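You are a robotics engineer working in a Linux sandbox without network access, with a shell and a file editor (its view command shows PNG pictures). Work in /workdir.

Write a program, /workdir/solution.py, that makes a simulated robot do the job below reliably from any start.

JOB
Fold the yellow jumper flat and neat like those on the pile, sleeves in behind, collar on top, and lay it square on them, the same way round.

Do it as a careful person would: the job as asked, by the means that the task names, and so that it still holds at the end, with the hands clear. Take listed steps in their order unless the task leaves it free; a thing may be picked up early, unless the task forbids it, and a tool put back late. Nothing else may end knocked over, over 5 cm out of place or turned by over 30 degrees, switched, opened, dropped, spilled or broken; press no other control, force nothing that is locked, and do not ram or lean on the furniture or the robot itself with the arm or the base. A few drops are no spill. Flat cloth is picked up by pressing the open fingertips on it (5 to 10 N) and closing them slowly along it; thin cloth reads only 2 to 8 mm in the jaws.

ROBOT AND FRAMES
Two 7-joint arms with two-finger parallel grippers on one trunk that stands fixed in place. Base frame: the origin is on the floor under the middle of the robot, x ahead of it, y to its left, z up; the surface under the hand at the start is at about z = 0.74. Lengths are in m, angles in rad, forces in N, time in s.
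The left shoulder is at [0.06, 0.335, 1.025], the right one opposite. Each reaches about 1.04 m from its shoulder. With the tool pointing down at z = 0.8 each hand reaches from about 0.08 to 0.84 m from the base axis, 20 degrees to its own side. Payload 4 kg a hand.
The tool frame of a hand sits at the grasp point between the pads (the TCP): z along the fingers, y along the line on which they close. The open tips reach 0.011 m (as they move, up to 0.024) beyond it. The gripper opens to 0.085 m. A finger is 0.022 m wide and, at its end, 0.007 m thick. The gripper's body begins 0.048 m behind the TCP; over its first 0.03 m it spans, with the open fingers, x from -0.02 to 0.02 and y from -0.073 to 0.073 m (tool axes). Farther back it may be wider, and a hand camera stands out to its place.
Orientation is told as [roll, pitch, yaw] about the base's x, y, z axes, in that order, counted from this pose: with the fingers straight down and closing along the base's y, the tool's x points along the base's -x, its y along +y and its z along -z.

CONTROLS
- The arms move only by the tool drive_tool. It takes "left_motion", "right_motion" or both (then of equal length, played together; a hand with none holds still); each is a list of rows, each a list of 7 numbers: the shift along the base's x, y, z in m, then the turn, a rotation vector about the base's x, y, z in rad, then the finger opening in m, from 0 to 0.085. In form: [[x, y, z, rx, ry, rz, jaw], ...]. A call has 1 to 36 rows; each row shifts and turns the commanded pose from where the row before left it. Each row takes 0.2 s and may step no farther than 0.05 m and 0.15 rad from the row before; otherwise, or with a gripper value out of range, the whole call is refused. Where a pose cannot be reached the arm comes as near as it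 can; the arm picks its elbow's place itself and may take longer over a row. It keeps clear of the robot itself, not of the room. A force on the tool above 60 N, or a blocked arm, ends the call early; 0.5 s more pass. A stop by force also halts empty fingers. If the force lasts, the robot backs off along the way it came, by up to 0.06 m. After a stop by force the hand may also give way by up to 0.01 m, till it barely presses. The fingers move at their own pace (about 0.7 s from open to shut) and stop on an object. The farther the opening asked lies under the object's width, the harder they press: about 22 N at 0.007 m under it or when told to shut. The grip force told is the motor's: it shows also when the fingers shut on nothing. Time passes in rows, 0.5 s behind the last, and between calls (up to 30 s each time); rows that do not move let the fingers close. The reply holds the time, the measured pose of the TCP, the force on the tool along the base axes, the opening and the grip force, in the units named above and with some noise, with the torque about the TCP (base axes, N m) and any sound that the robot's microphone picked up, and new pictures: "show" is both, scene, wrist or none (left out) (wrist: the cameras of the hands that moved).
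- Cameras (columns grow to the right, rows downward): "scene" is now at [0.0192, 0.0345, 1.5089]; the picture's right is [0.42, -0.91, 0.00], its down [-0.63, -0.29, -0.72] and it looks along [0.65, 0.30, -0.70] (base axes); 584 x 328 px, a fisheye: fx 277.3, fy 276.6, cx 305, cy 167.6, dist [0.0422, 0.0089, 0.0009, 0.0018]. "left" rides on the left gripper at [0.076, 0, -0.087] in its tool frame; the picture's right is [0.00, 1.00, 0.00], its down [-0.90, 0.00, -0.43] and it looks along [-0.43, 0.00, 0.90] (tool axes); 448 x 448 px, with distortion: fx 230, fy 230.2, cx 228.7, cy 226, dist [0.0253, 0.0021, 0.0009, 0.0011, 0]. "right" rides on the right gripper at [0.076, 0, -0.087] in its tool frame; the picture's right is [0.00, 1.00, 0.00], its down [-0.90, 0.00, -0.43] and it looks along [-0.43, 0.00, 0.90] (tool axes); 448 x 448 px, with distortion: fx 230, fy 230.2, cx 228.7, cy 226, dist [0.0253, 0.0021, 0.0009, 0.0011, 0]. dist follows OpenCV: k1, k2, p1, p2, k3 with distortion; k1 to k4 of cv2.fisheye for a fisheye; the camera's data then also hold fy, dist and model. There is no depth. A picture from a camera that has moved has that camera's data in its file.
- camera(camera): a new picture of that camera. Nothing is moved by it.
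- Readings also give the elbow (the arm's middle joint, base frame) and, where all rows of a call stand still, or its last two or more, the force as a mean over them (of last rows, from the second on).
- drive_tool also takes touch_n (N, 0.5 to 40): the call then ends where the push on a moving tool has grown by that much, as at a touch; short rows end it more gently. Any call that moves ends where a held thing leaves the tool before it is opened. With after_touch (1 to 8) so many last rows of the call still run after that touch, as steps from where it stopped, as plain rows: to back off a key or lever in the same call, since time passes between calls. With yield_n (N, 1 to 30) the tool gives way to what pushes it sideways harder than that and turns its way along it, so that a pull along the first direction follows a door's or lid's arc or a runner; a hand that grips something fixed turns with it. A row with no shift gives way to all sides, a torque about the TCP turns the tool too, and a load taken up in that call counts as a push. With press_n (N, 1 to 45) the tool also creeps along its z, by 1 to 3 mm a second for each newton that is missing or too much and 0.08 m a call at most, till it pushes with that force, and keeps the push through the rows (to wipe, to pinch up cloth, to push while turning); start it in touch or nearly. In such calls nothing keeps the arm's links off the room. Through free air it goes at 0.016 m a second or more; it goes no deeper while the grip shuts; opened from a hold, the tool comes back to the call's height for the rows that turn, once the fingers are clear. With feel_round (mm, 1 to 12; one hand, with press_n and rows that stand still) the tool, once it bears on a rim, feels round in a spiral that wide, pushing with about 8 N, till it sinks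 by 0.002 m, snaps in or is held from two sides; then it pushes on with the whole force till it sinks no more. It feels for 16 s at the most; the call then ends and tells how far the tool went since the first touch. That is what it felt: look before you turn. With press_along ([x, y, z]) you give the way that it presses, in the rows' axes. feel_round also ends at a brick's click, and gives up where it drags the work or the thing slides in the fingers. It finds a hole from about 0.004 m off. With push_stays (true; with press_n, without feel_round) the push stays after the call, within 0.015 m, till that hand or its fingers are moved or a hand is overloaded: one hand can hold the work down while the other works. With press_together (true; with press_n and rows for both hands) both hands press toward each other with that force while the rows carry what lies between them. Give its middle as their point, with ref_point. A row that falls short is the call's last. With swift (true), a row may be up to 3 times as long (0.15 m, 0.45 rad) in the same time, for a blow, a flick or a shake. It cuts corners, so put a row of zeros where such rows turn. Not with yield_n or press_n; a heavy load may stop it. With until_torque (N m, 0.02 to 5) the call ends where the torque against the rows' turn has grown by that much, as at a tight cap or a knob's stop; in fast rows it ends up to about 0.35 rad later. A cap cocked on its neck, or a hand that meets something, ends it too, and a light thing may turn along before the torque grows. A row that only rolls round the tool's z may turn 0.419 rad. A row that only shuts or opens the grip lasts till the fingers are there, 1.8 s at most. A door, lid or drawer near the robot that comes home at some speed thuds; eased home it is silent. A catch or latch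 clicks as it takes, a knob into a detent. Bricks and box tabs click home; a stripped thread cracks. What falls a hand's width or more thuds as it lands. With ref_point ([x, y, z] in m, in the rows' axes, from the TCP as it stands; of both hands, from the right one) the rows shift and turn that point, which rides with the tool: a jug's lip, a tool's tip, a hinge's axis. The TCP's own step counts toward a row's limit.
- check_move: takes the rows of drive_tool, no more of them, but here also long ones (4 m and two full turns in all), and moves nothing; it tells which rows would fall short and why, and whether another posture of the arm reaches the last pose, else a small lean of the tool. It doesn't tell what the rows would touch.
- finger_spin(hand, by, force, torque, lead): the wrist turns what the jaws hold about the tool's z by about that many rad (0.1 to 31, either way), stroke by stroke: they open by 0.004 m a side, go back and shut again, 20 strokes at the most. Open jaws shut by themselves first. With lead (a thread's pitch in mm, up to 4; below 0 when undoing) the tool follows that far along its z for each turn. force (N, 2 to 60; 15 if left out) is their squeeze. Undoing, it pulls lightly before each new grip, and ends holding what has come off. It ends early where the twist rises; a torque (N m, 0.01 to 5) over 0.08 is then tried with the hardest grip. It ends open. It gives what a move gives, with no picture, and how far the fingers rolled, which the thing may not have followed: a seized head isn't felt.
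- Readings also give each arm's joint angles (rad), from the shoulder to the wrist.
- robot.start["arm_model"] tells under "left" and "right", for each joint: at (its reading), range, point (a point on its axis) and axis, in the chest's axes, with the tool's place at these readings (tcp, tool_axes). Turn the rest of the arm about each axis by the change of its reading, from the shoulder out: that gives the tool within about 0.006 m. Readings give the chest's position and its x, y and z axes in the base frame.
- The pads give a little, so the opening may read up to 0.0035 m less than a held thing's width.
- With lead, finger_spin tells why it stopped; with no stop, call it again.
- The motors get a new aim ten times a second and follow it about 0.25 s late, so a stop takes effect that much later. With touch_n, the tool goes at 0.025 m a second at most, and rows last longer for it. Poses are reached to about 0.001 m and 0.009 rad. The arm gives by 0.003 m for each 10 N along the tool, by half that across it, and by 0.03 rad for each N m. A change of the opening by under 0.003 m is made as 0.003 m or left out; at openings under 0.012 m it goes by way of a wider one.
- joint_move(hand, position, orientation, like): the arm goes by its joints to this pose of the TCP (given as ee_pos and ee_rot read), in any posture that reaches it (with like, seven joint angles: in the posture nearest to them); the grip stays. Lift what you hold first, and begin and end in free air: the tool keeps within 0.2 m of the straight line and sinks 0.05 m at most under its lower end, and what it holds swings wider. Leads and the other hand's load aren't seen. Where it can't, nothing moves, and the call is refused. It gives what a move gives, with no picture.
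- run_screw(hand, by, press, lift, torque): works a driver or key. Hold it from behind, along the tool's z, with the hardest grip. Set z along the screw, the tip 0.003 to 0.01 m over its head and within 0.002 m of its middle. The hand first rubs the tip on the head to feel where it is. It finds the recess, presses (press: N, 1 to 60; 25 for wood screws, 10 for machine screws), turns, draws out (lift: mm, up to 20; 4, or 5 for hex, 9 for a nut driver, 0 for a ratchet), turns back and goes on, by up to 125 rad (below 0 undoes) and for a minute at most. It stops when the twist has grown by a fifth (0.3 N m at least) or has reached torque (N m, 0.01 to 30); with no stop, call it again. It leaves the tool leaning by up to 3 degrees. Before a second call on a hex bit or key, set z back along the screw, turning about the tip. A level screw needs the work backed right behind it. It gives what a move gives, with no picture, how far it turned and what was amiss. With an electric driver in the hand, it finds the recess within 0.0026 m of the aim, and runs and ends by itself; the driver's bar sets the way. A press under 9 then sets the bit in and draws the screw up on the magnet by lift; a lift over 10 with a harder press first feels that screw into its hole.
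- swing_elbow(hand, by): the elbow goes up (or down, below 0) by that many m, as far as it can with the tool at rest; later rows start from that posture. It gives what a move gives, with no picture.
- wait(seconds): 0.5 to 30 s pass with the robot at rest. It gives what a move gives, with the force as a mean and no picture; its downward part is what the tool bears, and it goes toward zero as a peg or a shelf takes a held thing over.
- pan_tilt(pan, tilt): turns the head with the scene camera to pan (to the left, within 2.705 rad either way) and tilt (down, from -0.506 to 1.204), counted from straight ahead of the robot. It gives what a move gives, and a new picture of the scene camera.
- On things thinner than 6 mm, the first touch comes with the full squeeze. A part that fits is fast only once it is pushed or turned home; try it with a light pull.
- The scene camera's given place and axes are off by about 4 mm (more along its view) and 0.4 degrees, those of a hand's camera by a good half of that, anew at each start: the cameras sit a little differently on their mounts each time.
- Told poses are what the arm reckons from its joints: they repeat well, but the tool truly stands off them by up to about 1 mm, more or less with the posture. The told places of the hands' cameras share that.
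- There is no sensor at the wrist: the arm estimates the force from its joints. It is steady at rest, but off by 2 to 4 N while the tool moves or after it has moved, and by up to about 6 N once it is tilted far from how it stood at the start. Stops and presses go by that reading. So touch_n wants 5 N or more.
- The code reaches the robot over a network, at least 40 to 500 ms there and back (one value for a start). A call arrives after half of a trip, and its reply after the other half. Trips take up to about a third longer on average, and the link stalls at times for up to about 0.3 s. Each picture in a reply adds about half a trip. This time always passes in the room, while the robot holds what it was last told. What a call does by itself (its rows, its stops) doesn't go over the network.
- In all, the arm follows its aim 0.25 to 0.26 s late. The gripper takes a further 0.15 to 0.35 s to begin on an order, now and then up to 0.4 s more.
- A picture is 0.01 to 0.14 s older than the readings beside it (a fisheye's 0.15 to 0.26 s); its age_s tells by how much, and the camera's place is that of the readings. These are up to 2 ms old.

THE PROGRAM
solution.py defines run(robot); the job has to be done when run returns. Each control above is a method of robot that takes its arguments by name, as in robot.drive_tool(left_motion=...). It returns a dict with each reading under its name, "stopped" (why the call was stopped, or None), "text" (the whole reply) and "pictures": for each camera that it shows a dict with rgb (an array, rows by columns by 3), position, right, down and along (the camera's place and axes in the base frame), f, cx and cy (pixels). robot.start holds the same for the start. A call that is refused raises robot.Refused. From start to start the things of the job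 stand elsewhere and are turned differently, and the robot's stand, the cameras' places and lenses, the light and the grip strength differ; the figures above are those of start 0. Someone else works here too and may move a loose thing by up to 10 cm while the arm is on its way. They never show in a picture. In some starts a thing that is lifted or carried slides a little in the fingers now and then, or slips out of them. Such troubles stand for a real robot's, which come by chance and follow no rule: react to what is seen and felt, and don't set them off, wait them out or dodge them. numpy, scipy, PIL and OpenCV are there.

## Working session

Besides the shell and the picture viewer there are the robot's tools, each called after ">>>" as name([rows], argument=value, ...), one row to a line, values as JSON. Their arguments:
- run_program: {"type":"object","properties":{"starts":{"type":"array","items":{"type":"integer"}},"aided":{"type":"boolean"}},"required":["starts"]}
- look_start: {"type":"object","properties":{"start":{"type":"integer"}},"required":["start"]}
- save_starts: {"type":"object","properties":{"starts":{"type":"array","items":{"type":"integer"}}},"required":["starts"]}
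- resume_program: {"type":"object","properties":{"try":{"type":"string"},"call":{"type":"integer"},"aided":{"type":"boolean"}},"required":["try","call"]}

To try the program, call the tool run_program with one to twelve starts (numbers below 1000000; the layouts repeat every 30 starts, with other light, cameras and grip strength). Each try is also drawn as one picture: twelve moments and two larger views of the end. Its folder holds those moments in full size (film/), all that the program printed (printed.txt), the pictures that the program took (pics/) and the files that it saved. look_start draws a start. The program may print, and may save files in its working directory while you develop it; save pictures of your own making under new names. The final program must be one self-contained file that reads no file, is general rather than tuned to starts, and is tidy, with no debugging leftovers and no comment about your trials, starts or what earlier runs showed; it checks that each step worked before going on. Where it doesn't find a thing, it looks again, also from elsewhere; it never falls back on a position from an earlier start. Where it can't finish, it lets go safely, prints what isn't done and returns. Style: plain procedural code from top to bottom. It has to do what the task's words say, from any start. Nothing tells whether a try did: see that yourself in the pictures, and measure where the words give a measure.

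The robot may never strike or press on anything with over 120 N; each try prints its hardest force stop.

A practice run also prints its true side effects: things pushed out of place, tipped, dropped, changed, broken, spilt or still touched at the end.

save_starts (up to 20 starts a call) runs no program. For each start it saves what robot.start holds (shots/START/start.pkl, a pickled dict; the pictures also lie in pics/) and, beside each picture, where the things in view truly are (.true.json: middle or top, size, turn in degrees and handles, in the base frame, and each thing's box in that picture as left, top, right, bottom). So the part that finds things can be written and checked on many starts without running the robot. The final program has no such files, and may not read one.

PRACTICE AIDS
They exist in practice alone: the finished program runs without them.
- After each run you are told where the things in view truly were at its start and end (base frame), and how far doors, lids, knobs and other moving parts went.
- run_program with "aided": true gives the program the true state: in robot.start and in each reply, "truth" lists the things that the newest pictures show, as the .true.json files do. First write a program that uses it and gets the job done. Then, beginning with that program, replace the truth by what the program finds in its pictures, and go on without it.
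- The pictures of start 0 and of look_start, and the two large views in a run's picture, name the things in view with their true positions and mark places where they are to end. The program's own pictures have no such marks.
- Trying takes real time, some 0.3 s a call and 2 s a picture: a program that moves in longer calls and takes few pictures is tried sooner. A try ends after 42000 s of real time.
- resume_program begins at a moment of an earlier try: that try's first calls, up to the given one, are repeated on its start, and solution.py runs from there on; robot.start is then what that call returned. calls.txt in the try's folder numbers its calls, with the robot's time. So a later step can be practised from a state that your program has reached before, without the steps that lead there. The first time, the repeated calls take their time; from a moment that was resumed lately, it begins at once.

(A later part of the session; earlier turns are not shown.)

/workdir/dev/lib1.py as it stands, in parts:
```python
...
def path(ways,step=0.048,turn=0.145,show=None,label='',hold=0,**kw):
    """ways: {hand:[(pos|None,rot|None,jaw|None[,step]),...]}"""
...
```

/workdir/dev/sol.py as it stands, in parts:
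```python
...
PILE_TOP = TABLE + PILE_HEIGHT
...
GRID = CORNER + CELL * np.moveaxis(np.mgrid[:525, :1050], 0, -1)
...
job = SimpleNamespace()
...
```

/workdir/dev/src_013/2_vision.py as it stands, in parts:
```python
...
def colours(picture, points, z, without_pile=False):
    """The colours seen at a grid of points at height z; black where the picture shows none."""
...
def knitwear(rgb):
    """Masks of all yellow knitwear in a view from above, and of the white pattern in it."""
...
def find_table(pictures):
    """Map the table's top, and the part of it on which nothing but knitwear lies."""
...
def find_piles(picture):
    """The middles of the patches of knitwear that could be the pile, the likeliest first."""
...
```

View /tmp/a.png

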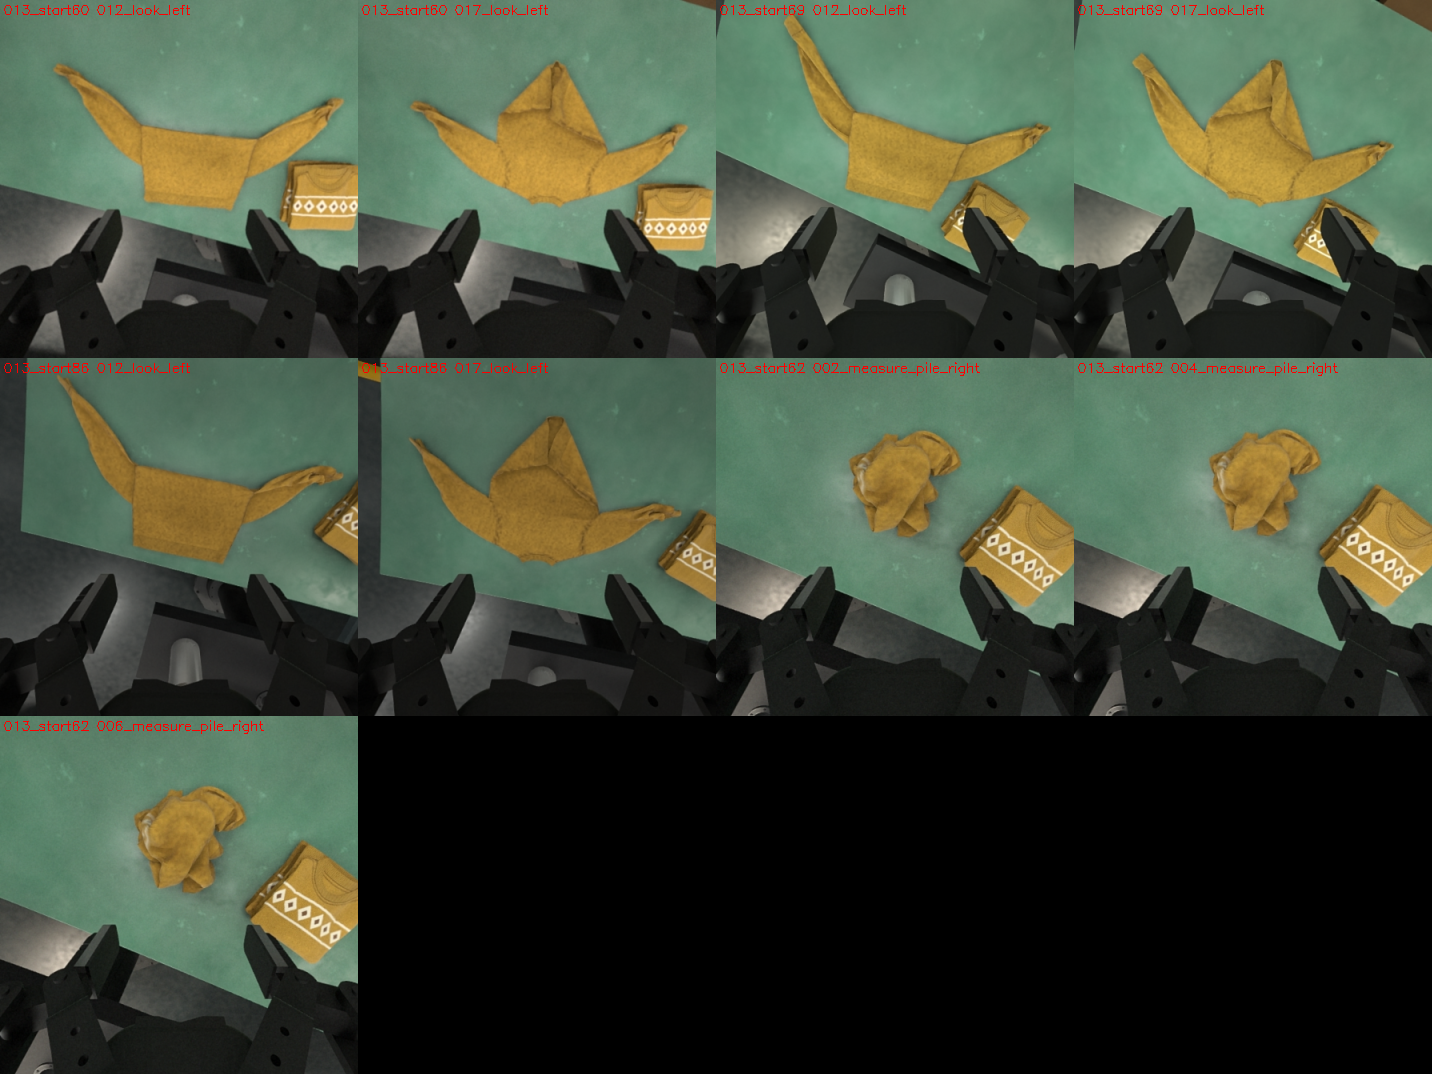

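```bash
cd /workdir/dev; cat > t9.py <<'EOF'
import sys,json,glob; sys.path.insert(0,'/workdir/dev')
from sol import *
def load(f):
    p=json.load(open(f[:-4]+'.json')); p={k:(np.array(v) if isinstance(v,list) else v) for k,v in p.items()}; p['rgb']=cv2.imread(f)[...,::-1].copy(); return p
if __name__=='__main__':
  ims=[]
  for f in sorted(glob.glob('/workdir/runs/013_start62/*survey_scene.png')):
    p=load(f); print(find_table([p]), find_piles(p))
    rgb=colours(p,GRID,PILE_TOP); knit,white=knitwear(rgb)
    im=np.clip(rgb,0,255).astype(np.uint8)[...,::-1].copy(); a=im.copy(); a[knit]=(0,0,255); a[white]=(255,255,255); a[~job.table]//=2
    ims.append(np.hstack([im[100:450,100:600],a[100:450,100:600]]))
  cv2.imwrite('/tmp/a.png',np.vstack(ims))
EOF
python3 t9.py; grep -n "def pair_at" -A12 src_012/2_vision.py; sed -n 120,146p src_012/3_steps.py;  sed -n 270,282p src_012/3_steps.py; grep -n "def place_for_folding" -A25 src_012/2_vision.py
```

```text
True [array([ 0.627, -0.067])]
True [array([ 0.624, -0.063])]
True [array([ 0.624, -0.069])]
437:def pair_at(frame, u, v):
438-    """For each hand, the side of the frame on which it works when both work at u and v."""
439-    side = max((1, -1), key=lambda s: arm_gap(spot(frame, s * u, v), spot(frame, -s * u, v)))
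440-    return {hand: side * SIGN[hand] for hand in HANDS}
441-
442-
        ways[hand] += [pose(hand, point + far * ahead, height + up, yaw_of(turn), tilt_of(turn))
                       for far, up in ((0.016, 0.004), (0.028, 0.014), (0.028, 0.05), (0.02, max(0.15 - height, 0.07)))]
    move(ways)


def page_turn(hand, grip, start, goal, floor, roll=0.5):
    """The waypoints that take a pinched edge from start over to goal, like a page.

    The hand rolls forward on the way, so that the edge falls the right way.
    """
    travel, yaw = goal - start, yaw_of(grip.turn)
    way = []
    for angle in (0.6, 1.2, 1.8, 2.4, np.pi):
        share = (1 - np.cos(angle)) / 2
        height = 0.005 + floor * share + 0.4 * np.linalg.norm(travel) * np.sin(angle)
        way.append(tips_at(hand, start + share * travel, height, yaw + 2 * share * wrap(grip.yaw - yaw),
                           grip.tilt - roll * share * unit(travel)))
    return way


def turn_over(cloth, grips, travels, floor=0.0, roll=0.5):
    """Pinch edges, turn them over by their travels, and let them go."""
    pinch(grips, cloth)
    carry({hand: page_turn(hand, grip, grip.point, grip.point + travels[hand], floor, roll)
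           for hand, grip in grips.items()})
    let_go(list(grips), 0.022, {hand: unit(travel) for hand, travel in travels.items()})



def open_out(cloth, hem, length):
    """Turn the lower half of the doubled jumper over, so that it lies at full length."""
    grips, travels = {}, {}
    for hand, side in pair_at(hem, 0.1, 0).items():
        point = spot(hem, side * 0.106, -0.026)
        grips[hand], travels[hand] = plan_grip(hand, point, hem[1], 0.038), spot(hem, side * 0.111, -2 * length) - point
        grips[hand].tilt = -0.04 * side * left_of(hem[1])
    turn_over(cloth, grips, travels, roll=0.3)


def lay_out():
391:def place_for_folding(side):
392-    """The frame for the flat jumper, from the collar to the hem, and the (u, v) of each hand's cuff.
393-
394-    Where room is short, one sleeve is laid straight out.
395-    """
396-    options = []
397-    for cuffs in ((CUFF, CUFF), (CUFF, RAISED_CUFF), (RAISED_CUFF, CUFF)):
398-        covered = footprint([(0.125, -0.06), (CHEST_HALF, 0.15), (HEM_HALF, LENGTH)])
399-        for sign, cuff in zip((side, -side), cuffs):
400-            sleeve = (np.array(ARMHOLE), unit(np.subtract(cuff, ARMHOLE)))
401-            covered += [spot(sleeve, u, v) * [sign, 1] for u, v in footprint([(0.05, 0), (0.025, SLEEVE)])]
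402-        holds = [cuffs] + [(uv, uv) for uv in ((0.32, -0.08), (0.1, -0.03), (0.1, 0.35), (0.066, 0.04))]
403-        holds = [((side * left[0], left[1]), (-side * right[0], right[1])) for left, right in holds]
404-        cost, frame = choose_place(covered, holds, job.pile[1])
405-        options.append((cost + DEV.V.get("raise", 0.8) * (RAISED_CUFF in cuffs), frame, dict(zip(HANDS, holds[0]))))
406-    return min(options, key=lambda option: option[0])[1:]
407-
408-
409-def handier_place(frame, half_length, holds):
410-    """Where to slide folded cloth so that the hands reach it well; None if they already do.
411-
412-    frame lies in its middle.  holds lists (v, reach) for points on both of its sides.
413-    """
414-    covered = [(u, v) for u in (-FOLDED_HALF, 0, FOLDED_HALF) for v in np.linspace(-half_length, half_length, 5)]
415-    shifts = 0.015 * np.mgrid[-30:31, -30:31].reshape(2, -1).T
416-    sides, margin = pair_at(frame, 0.065, 0), min(0.02, room_for((frame[0][None], frame[1]), covered)[0])
```

View /tmp/a.png

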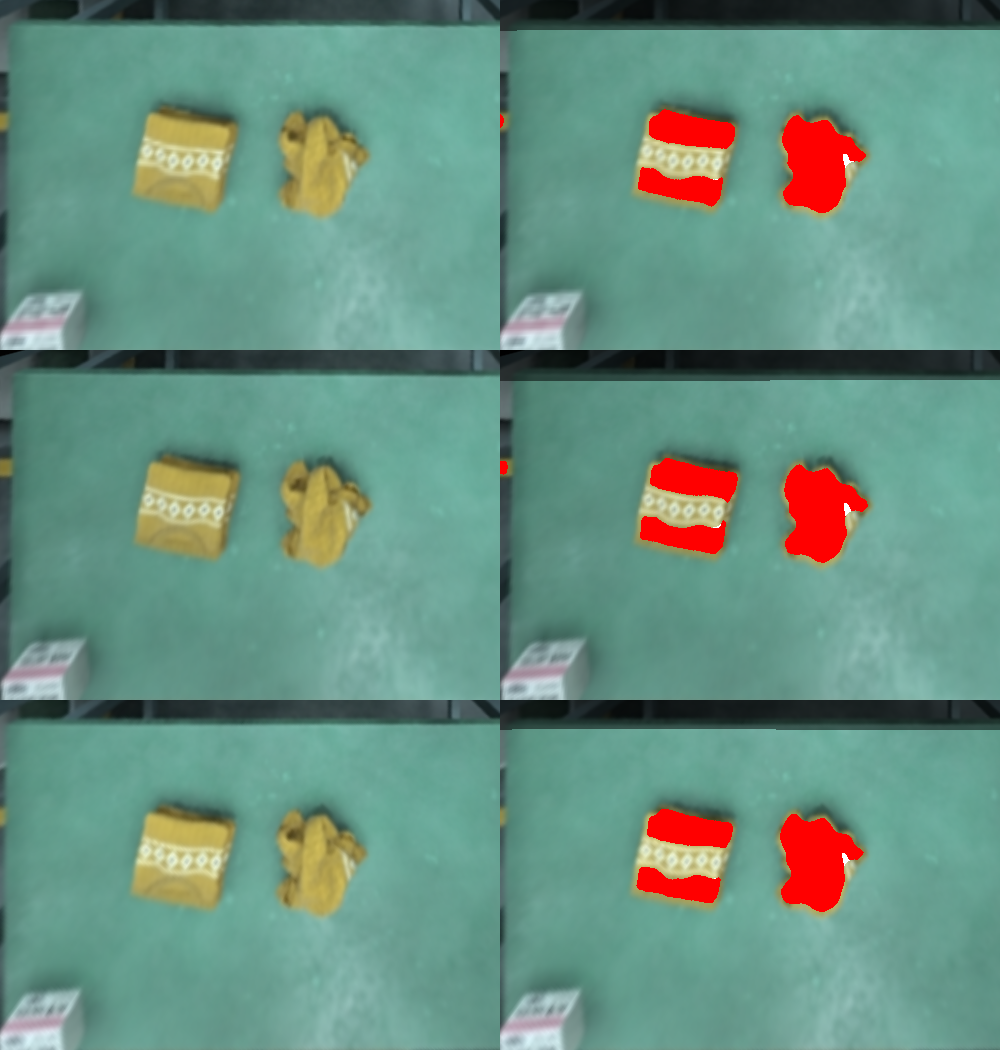

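```bash
cd /workdir/dev; cat > t10.py <<'EOF'
from t9 import *
rows=[]
import os
fs=sorted(glob.glob('/workdir/shots/*/pics/*scene.png'))+sorted(glob.glob('/workdir/runs/01[123]_*/001_survey_scene.png'))+sorted(glob.glob('/workdir/runs/01[123]_*/00[2-4]_measure_pile*.png'))
for f in fs:
    im=cv2.GaussianBlur(cv2.imread(f)[...,::-1].copy(),(5,5),1).astype(float)+3; r,g,b=np.moveaxis(im,-1,0)
    t=(g>1.15*r)&(g>0.98*b)&(g>50); y=(r>1.06*g)&(r<1.9*g)&(g>1.6*b)&(r>60)
    T=np.median(im[t],0); Y=np.median(im[y],0)
    rows.append([T[1],T[0]/T[1],T[2]/T[1],Y[0]/Y[1],Y[2]/Y[1],Y[0]/Y[1]/(T[0]/T[1]),Y[2]/Y[1]/(T[2]/T[1]),t.mean()])
    if '013' in f: print(f[-38:],np.array(rows[-1]))
rows=np.array(rows); sc=np.array(['scene' in f for f in fs])
for m in (sc,~sc): print(m.sum()); print(np.percentile(rows[m],[0,10,50,90,100],axis=0))
EOF
python3 t10.py
```

```text
/runs/013_start60/001_survey_scene.png [135.      0.726   0.844   1.217   0.473   1.677   0.56    0.275]
/runs/013_start62/001_survey_scene.png [156.      0.641   0.904   1.096   0.503   1.709   0.557   0.356]
/runs/013_start63/001_survey_scene.png [128.      0.75    0.836   1.268   0.48    1.691   0.574   0.272]
/runs/013_start65/001_survey_scene.png [170.      0.788   0.847   1.245   0.47    1.58    0.555   0.284]
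/runs/013_start67/001_survey_scene.png [129.      0.736   0.837   1.248   0.471   1.695   0.563   0.28 ]
/runs/013_start69/001_survey_scene.png [133.      0.722   0.82    1.205   0.477   1.669   0.582   0.289]
/runs/013_start70/001_survey_scene.png [151.      0.715   0.848   1.227   0.492   1.716   0.581   0.272]
/runs/013_start74/001_survey_scene.png [131.      0.779   0.855   1.277   0.479   1.64    0.56    0.29 ]
/runs/013_start75/001_survey_scene.png [144.      0.729   0.875   1.238   0.497   1.698   0.567   0.294]
/runs/013_start80/001_survey_scene.png [201.      0.751   0.861   1.233   0.497   1.641   0.578   0.291]
/runs/013_start84/001_survey_scene.png [158.      0.747   0.873   1.253   0.507   1.678   0.58    0.294]
/runs/013_start86/001_survey_scene.png [121.      0.727   0.826   1.226   0.478   1.686   0.579   0.278]
/013_start60/002_measure_pile_left.png [153.      0.745   0.83    1.285   0.444   1.724   0.535   0.48 ]
013_start62/002_measure_pile_right.png [133.      0.722   0.82    1.273   0.445   1.764   0.543   0.535]
013_start62/004_measure_pile_right.png [139.      0.727   0.827   1.267   0.444   1.743   0.537   0.532]
/013_start63/002_measure_pile_left.png [138.      0.732   0.841   1.286   0.444   1.757   0.528   0.517]
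/013_start65/002_measure_pile_left.png [143.      0.734   0.839   1.271   0.444   1.731   0.53    0.6  ]
013_start67/002_measure_pile_right.png [113.      0.681   0.867   1.217   0.462   1.786   0.533   0.48 ]
/013_start69/002_measure_pile_left.png [154.      0.708   0.812   1.216   0.439   1.718   0.541   0.437]
013_start70/002_measure_pile_right.png [152.      0.724   0.849   1.226   0.459   1.694   0.541   0.488]
/013_start74/002_measure_pile_left.png [109.      0.78    0.807   1.342   0.43    1.721   0.532   0.476]
/013_start75/002_measure_pile_left.png [142.      0.739   0.901   1.279   0.478   1.73    0.53    0.506]
/013_start80/002_measure_pile_left.png [166.      0.663   0.904   1.142   0.48    1.723   0.531   0.541]
013_start84/002_measure_pile_right.png [128.      0.727   0.859   1.281   0.455   1.763   0.529   0.515]
/013_start86/002_measure_pile_left.png [135.      0.741   0.837   1.301   0.447   1.756   0.534   0.527]
66
[[102.      0.641   0.793   1.096   0.423   1.58    0.506   0.215]
 [111.5     0.715   0.815   1.226   0.456   1.664   0.547   0.235]
 [127.      0.744   0.844   1.261   0.478   1.708   0.565   0.281]
 [152.      0.77    0.877   1.31    0.499   1.741   0.578   0.323]
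 [201.      0.797   0.904   1.379   0.515   1.757   0.642   0.356]]
41
[[101.      0.663   0.803   1.142   0.421   1.685   0.518   0.395]
 [109.      0.701   0.815   1.216   0.431   1.712   0.525   0.437]
 [131.      0.734   0.841   1.285   0.449   1.756   0.532   0.494]
 [153.      0.771   0.888   1.346   0.472   1.773   0.541   0.541]
 [166.      0.821   0.904   1.438   0.48    1.79    0.545   0.6  ]]
```

```bash
cd /workdir; for d in runs/011_* runs/012_*; do if grep -q "^top" $d/log.txt; then echo "== $d"; grep -E "^(top|packet|handier|final)" $d/log.txt | cut -c1-190; fi; done; sed -n 409,436p dev/src_012/2_vision.py; sed -n '/^def fold_in_half/,/^def lift_packet/p' dev/src_011/3_steps.py; cat dev/pk.py
```

```text
== runs/011_start1
top 0.183 hem 0.187 [np.float64(0.082), np.float64(0.082)] draw 0.18
top 0.182 hem 0.183 [np.float64(0.082), np.float64(0.083)] draw 0.18
top 0.183 hem 0.184 [np.float64(0.082), np.float64(0.083)] draw 0.18
== runs/011_start11
top 0.183 hem 0.188 [np.float64(0.082), np.float64(0.085)] draw 0.18
top 0.182 hem 0.186 [np.float64(0.082), np.float64(0.08600000000000001)] draw 0.18
top 0.181 hem 0.186 [np.float64(0.082), np.float64(0.08600000000000001)] draw 0.18
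== runs/011_start12
top 0.182 hem 0.188 [np.float64(0.081), np.float64(0.079)] draw 0.18
packet (array([0.582, 0.061]), array([0.997, 0.083])) [0.19  0.178] fill 0.9248
== runs/011_start16
top 0.183 hem 0.185 [np.float64(0.091), np.float64(0.079)] draw 0.18
packet (array([ 0.588, -0.01 ]), array([0.998, 0.062])) [0.183 0.183] fill 0.9329
== runs/011_start17
top 0.184 hem 0.183 [np.float64(0.077), np.float64(0.077)] draw 0.18
packet (array([ 0.487, -0.012]), array([-0.997, -0.077])) [0.173 0.181] fill 0.9199
== runs/011_start18
top 0.179 hem 0.18 [np.float64(0.077), np.float64(0.077)] draw 0.0
packet (array([0.717, 0.169]), array([0.99 , 0.141])) [0.182 0.173] fill 0.8615
== runs/011_start19
top 0.183 hem 0.189 [np.float64(0.078), np.float64(0.081)] draw 0.18
top 0.183 hem 0.19 [np.float64(0.08), np.float64(0.079)] draw 0.18
top 0.182 hem 0.19 [np.float64(0.082), np.float64(0.079)] draw 0.18
== runs/011_start21
top 0.181 hem 0.183 [np.float64(0.08), np.float64(0.076)] draw 0.18
top 0.182 hem 0.182 [np.float64(0.079), np.float64(0.079)] draw 0.18
packet (array([0.551, 0.118]), array([ 0.986, -0.164])) [0.189 0.176] fill 0.8932
== runs/011_start22
top 0.179 hem 0.185 [np.float64(0.085), np.float64(0.081)] draw 0.0
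packet (array([0.683, 0.115]), array([ 0.99 , -0.143])) [0.184 0.177] fill 0.8932
== runs/011_start25
top 0.184 hem 0.185 [np.float64(0.085), np.float64(0.077)] draw 0.18
top 0.179 hem 0.183 [np.float64(0.085), np.float64(0.078)] draw 0.18
top 0.182 hem 0.181 [np.float64(0.08600000000000001), np.float64(0.077)] draw 0.18
packet (array([ 0.524, -0.103]), array([0.825, 0.566])) [0.192 0.173] fill 0.8979
== runs/011_start27
top 0.181 hem 0.176 [np.float64(0.083), np.float64(0.07)] draw 0.16
packet (array([0.596, 0.317]), array([0.94, 0.34])) [0.184 0.178] fill 0.878
== runs/011_start6
top 0.18 hem 0.179 [np.float64(0.077), np.float64(0.08700000000000001)] draw 0.18
top 0.178 hem 0.178 [np.float64(0.076), np.float64(0.08700000000000001)] draw 0.18
packet (array([0.526, 0.147]), array([ 0.913, -0.408])) [0.19  0.181] fill 0.9297
== runs/012_start32
handier (array([0.747, 0.072]), array([0.968, 0.251])) (array([0.732, 0.072]), array([0.988, 0.153])) 0.1219 0.0262
top 0.184 hem 0.181 [0.084 0.069] draw 0.18 {'left': np.True_, 'right': np.True_}
packet (array([0.668, 0.054]), array([0.959, 0.284])) [0.172 0.175] fill 0.935 (array([ 0.   , -0.026]), np.float64(3.0791863868016787))
handier (array([0.668, 0.054]), array([0.959, 0.284])) (array([0.623, 0.024]), array([0.996, 0.088])) 0.3589 0.0481
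packet (array([0.63 , 0.031]), array([0.995, 0.096])) [0.171 0.177] fill 0.9243 (array([-0.001, -0.028]), np.float64(3.071527002148679))
handier (array([0.63 , 0.031]), array([0.995, 0.096])) (array([0.615, 0.031]), array([0.995, 0.096])) 0.0605 0.0128
final [0.005 0.007] 0.0046 overhang 0.0068 [-0.087  0.091 -0.087  0.093]
== runs/012_start35
handier (array([0.434, 0.098]), array([-0.999, -0.046])) (array([0.434, 0.098]), array([-0.999, -0.046])) 0.0303 0.0303
top 0.186 hem 0.189 [0.081 0.075] draw 0.12 {'left': np.True_, 'right': np.True_}
packet (array([0.456, 0.105]), array([-1.   , -0.008])) [0.178 0.178] fill 0.9426 (array([ 0.012, -0.021]), np.float64(0.18851007142672715))
handier (array([0.456, 0.105]), array([-1.   , -0.008])) (array([0.456, 0.105]), array([-1.   , -0.008])) 0.0264 0.0264
final [0.006 0.008] -0.1058 overhang 0.0137 [-0.086  0.1   -0.079  0.091]
== runs/012_start37
handier (array([0.712, 0.054]), array([0.997, 0.082])) (array([0.712, 0.054]), array([0.997, 0.082])) 0.0021 0.0021
top 0.182 hem 0.181 [0.088 0.074] draw 0.18 {'left': np.True_, 'right': np.True_}
packet (array([0.635, 0.048]), array([0.999, 0.037])) [0.167 0.169] fill 0.9741 (array([-0.   , -0.014]), np.float64(3.066155934166556))
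handier (array([0.635, 0.048]), array([0.999, 0.037])) (array([0.62 , 0.033]), array([0.999, 0.037])) 0.0787 0.0121
final [0.003 0.003] 0.0121 overhang 0.0024 [-0.086  0.087 -0.086  0.087]
== runs/012_start39
handier (array([0.736, 0.344]), array([ 0.961, -0.276])) (array([0.676, 0.254]), array([ 0.961, -0.276])) 0.9824 0.0486
top 0.183 hem 0.183 [0.099 0.078] draw 0.14 {'left': np.False_, 'right': np.True_}
top 0.182 hem 0.183 [0.099 0.077] draw 0.14 {'left': np.False_, 'right': np.True_}
top 0.184 hem 0.183 [0.099 0.077] draw 0.14 {'left': np.False_, 'right': np.True_}
== runs/012_start40
handier (array([0.716, 0.179]), array([0.997, 0.073])) (array([0.686, 0.164]), array([0.997, 0.073])) 0.1527 0.0286
top 0.185 hem 0.183 [0.092 0.078] draw 0.18 {'left': np.True_, 'right': np.True_}
packet (array([0.639, 0.181]), array([0.998, 0.069])) [0.178 0.172] fill 0.946 (array([-0.003, -0.016]), np.float64(2.970081002814224))
handier (array([0.639, 0.181]), array([0.998, 0.069])) (array([0.564, 0.121]), array([0.998, 0.069])) 0.4746 0.054
== runs/012_start44
handier (array([0.423, 0.054]), array([-0.999, -0.053])) (array([0.423, 0.054]), array([-0.999, -0.053])) 0.0001 0.0001
top 0.186 hem 0.189 [0.089 0.077] draw 0.16 {'left': np.True_, 'right': np.True_}
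packet (array([0.475, 0.063]), array([-1.   , -0.011])) [0.192 0.182] fill 0.929 (array([ 0.019, -0.021]), np.float64(0.25829345522650593))
== runs/012_start54
handier (array([0.72 , 0.156]), array([0.995, 0.1  ])) (array([0.69 , 0.156]), array([0.995, 0.1  ])) 0.1277 0.0332
top 0.182 hem 0.189 [0.082 0.075] draw 0.18 {'left': np.True_, 'right': np.True_}
packet (array([0.643, 0.149]), array([0.995, 0.102])) [0.172 0.177] fill 0.9358 (array([-0.003, -0.013]), np.float64(2.9786665823180343))
handier (array([0.643, 0.149]), array([0.995, 0.102])) (array([0.583, 0.089]), array([0.995, 0.102])) 0.4313 0.0549
def handier_place(frame, half_length, holds):
    """Where to slide folded cloth so that the hands reach it well; None if they already do.

    frame lies in its middle.  holds lists (v, reach) for points on both of its sides.
    """
    covered = [(u, v) for u in (-FOLDED_HALF, 0, FOLDED_HALF) for v in np.linspace(-half_length, half_length, 5)]
    shifts = 0.015 * np.mgrid[-30:31, -30:31].reshape(2, -1).T
    sides, margin = pair_at(frame, 0.065, 0), min(0.02, room_for((frame[0][None], frame[1]), covered)[0])
    options = []
    for turn in 0.1 * np.arange(-9, 10):
        frames = (frame[0] + shifts, turned(frame[1], turn))
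        cost = 0.4 * np.linalg.norm(shifts, axis=1) + 0.1 * abs(turn) + 0.2 * (1 - frames[1] @ job.pile[1])
        for share in (0.2, 0.4, 0.6, 0.8, 1):
            room = room_for((frame[0] + share * shifts, turned(frame[1], share * turn)), covered)
            cost += 50 * np.maximum(margin - room, 0)
        for v, reach in holds:
            points = {hand: spot(frames, side * 0.065, v) for hand, side in sides.items()}
            cost += 5 * sum(np.maximum(distance(hand, point) - reach, 0) + np.maximum(0.32 - distance(hand, point), 0)
                            for hand, point in points.items())
            cost += 5 * np.maximum(0.09 - arm_gap(points["left"], points["right"]), 0)
        options.append((cost.min(), (frames[0][np.argmin(cost)], frames[1])))
        if turn == 0:
            staying = cost[len(shifts) // 2]
    cost, goal = min(options, key=lambda option: option[0])
    log("handier", frame, goal, staying, cost)  #DEV
    return goal if cost < staying - 0.15 else None


def fold_in_half(jumper):
    """Draw the body near by its shoulders and bring them over onto the hem."""
    cloth, body = jumper.cloth, jumper.body
    middle, axis = (spot(body, 0, LENGTH / 2), body[1]), body[1]
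    top, hem = (np.median([edge_along(cloth, spot(middle, u, 0), s * axis) for u in (-0.04, 0, 0.04)]) for s in (-1, 1))
    corners = [edge_along(cloth, spot(middle, 0, hem - 0.025), s * left_of(axis)) for s in (1, -1)]
    off_middle, sides = np.clip((corners[0] - corners[1]) / 2, -0.01, 0.01), pair_at(body, 0.06, 0)
    points, goals, u = {}, {}, DEV.V.get("u", 0.06)
    for hand, side in sides.items():
        v = 0.026 - edge_along(cloth, spot(middle, side * u, 0), -axis)
        points[hand], goals[hand] = spot(middle, side * u, v), spot(middle, off_middle + side * (u + 0.004), hem - top - v + 0.006)
    grips, roll = plan_edge_grips(body, points, -axis, 0.038), DEV.V.get("roll", 0.5)

    def trouble(draw):
        crease = spot(middle, np.array([-0.08, 0.08]), -draw)
        return 0.3 * draw + 100 * np.maximum(0.05 - lookup(job.room, crease), 0).sum() + sum(
            shortfall(hand, at(point - draw * axis, TABLE + 0.04), grips[hand].tilt + tilt * axis)
            for hand in HANDS for point, tilt in ((points[hand], 0), (goals[hand], -roll)))

    draw = min(np.arange(0, 0.2, 0.02), key=trouble) * DEV.V.get("draw", 1)
    log("top", top, "hem", hem, corners, "draw", draw)  #DEV
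    pinch(cloth, grips)
    ways = {}
    for hand, grip in grips.items():
        start = grip.point - draw * axis
        ways[hand] = [tips_at(hand, start, 0.012, yaw_of(grip.turn), grip.tilt)]
        ways[hand] += page_turn(hand, grip, start, start + goals[hand] - points[hand], 0.006, roll)
    carry(ways, show=DEV.scene)
    let_go(HANDS, 0.024, {hand: axis for hand in HANDS})
    job.middle = spot(middle, 0, hem / 2 - draw)


def measure_packet(cloth, axis):
    """The frame of the packet's middle, and its width and length."""
    middle, sides, angle = cv2.minAreaRect(cloth.points.astype(np.float32))
    turn = wrap(4 * (np.radians(angle) - heading(axis))) / 4
    frame = (np.array(middle), toward(heading(axis) + turn))
    size = np.ptp(local(frame, cloth.points), axis=1)
    log("packet", frame, size, "fill", len(cloth.points) * CELL ** 2 / size.prod())  #DEV
    return frame, size


def lay_on_pile(cloth, axis):
    """Take the packet by its collar end, through all layers, and lay it on the pile."""
    packet, size = measure_packet(cloth, axis)
    kind, axis, sides = DEV.V.get("T", 4), packet[1], pair_at(packet, 0.06, 0.08)
    outward = {hand: side * left_of(axis) for hand, side in sides.items()}
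    if kind == 2:
        points = {hand: spot(packet, side * 0.058, edge_along(cloth, spot(packet, side * 0.058, 0), axis) - 0.042)
                  for hand, side in sides.items()}
        grips = plan_edge_grips(packet, points, axis, 0.04)
        pinch(cloth, grips)
    else:
        grips, v = {}, size[1] / 2 - 0.045
        for hand in HANDS:
            edge = spot(packet, 0, v) + edge_along(cloth, spot(packet, 0, v), outward[hand]) * outward[hand]
            if kind == 4:
                grips[hand] = plan_grip(hand, edge - 0.02 * outward[hand], outward[hand], 0.042, False, -0.14 * outward[hand])
            else:
                grips[hand] = plan_grip(hand, edge - 0.035 * outward[hand], outward[hand], 0.034)
        if kind == 4:
            pinch(cloth, grips)
        else:
            first = max(HANDS, key=lambda hand: effort(hand, grips[hand]))
            for hand in (first, OTHER[first]):
                pinch(cloth, {hand: grips[hand]})
                grips[hand].tilt = -(0.45 if hand == first else 0.2) * outward[hand]
                carry({hand: [tips_at(hand, grips[hand].point, 0.004, yaw_of(job.turn[hand]), grips[hand].tilt)]})
            for hand in HANDS:
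                grips[hand].tilt = -0.28 * outward[hand]
    turn, height = wrap(heading(job.pile[1]) - heading(axis)), PILE_TOP - TABLE
    ways = {}
    for hand, grip in grips.items():
        u, v = local(packet, grip.point)
        u += sides[hand] * 0.002
        yaw, drop = yaw_of(job.turn[hand]), v + size[1] / 2
        path = [(packet, v - 0.03, 0.065, 0.3), (packet, v - 0.08, height + drop + 0.04, 0.7), (job.pile, -0.08, height + drop + 0.04, 0.7),
                (job.pile, -0.075, height + drop, 0.7), (job.pile, v - 0.045, height + 0.07, 0.45), (job.pile, v, height + 0.006, 0.0)]
        ways[hand] = []
        for frame, along, up, pitch in path:
            turned = turn * (frame is job.pile)
            tilt = Rotation.from_euler("z", turned).apply(at(grip.tilt + axis * pitch * (kind != 2), 0))[:2]
            ways[hand].append(tips_at(hand, spot(frame, u, along), up, yaw + turned, tilt))
        grip.sweep = Rotation.from_euler("z", turn).apply(at(grip.sweep, 0))[:2]
    idle = carry({hand: way[:3] for hand, way in ways.items()}, show=DEV.scene)
    carry({hand: way[3:] for hand, way in ways.items()}, show=DEV.show)
    if DEV.V.get("spread", 1):
        move({hand: [(job.position[hand] - [0, 0, 0.005], None, None)] for hand in HANDS})
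        press_down(HANDS, 4.0, idle)
        work_fingers(grips, 0, 0.85)
        move({hand: [(job.position[hand] + [0, 0, up], None, None) for up in (0.03, 0.08)] for hand in HANDS})
    else:
        let_go(HANDS, 0.035)


def run(robot):
    job.robot, job.position, job.turn, job.end_yaw = robot, {}, {}, {}
    job.opening = {hand: WIDE_OPEN for hand in HANDS}
    take_readings(robot.start)
    job.middle = (job.position["left"][:2] + job.position["right"][:2]) / 2
    DEV.V = variant(robot); DEV.show, DEV.scene = "wrist", "scene"; log(DEV.V)  #DEV
    survey()
    try:
        cloth, body, length = lay_out()
        jumper = SimpleNamespace(cloth=cloth, body=body, length=length)
        fold_sides(jumper)
        work_on(jumper, fold_in_half)
        cloth = look(0.3, TABLE + 0.012)
        measure_pile(job.pile[0])
        lay_on_pile(cloth, jumper.body[1])
    except Setback as setback:
        print(setback); log("SETBACK", setback)
        put_down()
    park()
    picture_from_above(job.pile[0], 0.3)
    park()
    print("real", round(time.time() - DEV.t0))  #DEV


#!/usr/bin/env python3
# pk.py out run cols half px start:n[:p] : top views around the packet (from the cloth mask) or the pile
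import sys,glob,re,cv2,numpy as np; sys.path.insert(0,'/workdir/dev'); import cam
out,run,cols,half,px=sys.argv[1],sys.argv[2],int(sys.argv[3]),float(sys.argv[4]),int(sys.argv[5]); ims=[]
num=lambda l:np.array([float(x) for x in re.findall(r'-?\d+\.\d*',l)])
for a in sys.argv[6:]:
    s,n,*o=a.split(':'); d=f'runs/{run}_start{s}'; log=open(d+'/log.txt').read()
    if n=='': ims.append(np.zeros((px,px,3),np.uint8)); continue
    n=int(n) if int(n)>0 else int(sorted(glob.glob(d+'/[0-9]*.png'))[-1].split('/')[-1][:3])
    p=cam.load(glob.glob(f'{d}/{n:03d}_*.png')[0]); head=log[:log.index('pic %03d_'%n)+600]
    if o and o[0] in 'pP': b=num([l for l in head.split('\n') if l.startswith('pile')][-1]); c=b[:2]; z=.803 if o[0]=='p' else .791
    else:
        b=num([l for l in head.split('\n') if l.startswith('body')][-1]); P=np.argwhere(np.load(f'{d}/{n:03d}_cloth.npz')['mask'])*.002+[.1,-.9]; c=P.mean(0); z=.752
    ax=b[2:4]; lf=np.array([-ax[1],ax[0]]); t=np.linspace(half,-half,px); V,U=np.meshgrid(t,t,indexing='ij'); P=c+V[...,None]*ax+U[...,None]*lf
    uv=cam.project(p,np.dstack([P,V*0+z])).astype(np.float32); im=cv2.remap(p['rgb'],uv[...,0],uv[...,1],cv2.INTER_CUBIC)[...,::-1].copy()
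    im=cv2.convertScaleAbs(im,alpha=140/max(np.median(im[...,1]),60)); k=lambda x:int((half-x)/2/half*(px-1))
    for x in (-.092,.092):
        for y in range(0,px,12): cv2.line(im,(k(x),y),(k(x),y+2),(255,0,0),1); cv2.line(im,(y,k(x)),(y+2,k(x)),(255,0,0),1)
    cv2.putText(im,f'{s} {n}',(4,12),0,.45,(0,0,255),1); ims.append(im)
ims+=[ims[0]*0]*(-len(ims)%cols); cv2.imwrite(out,np.vstack([np.hstack(ims[i:i+cols]) for i in range(0,len(ims),cols)]))
```

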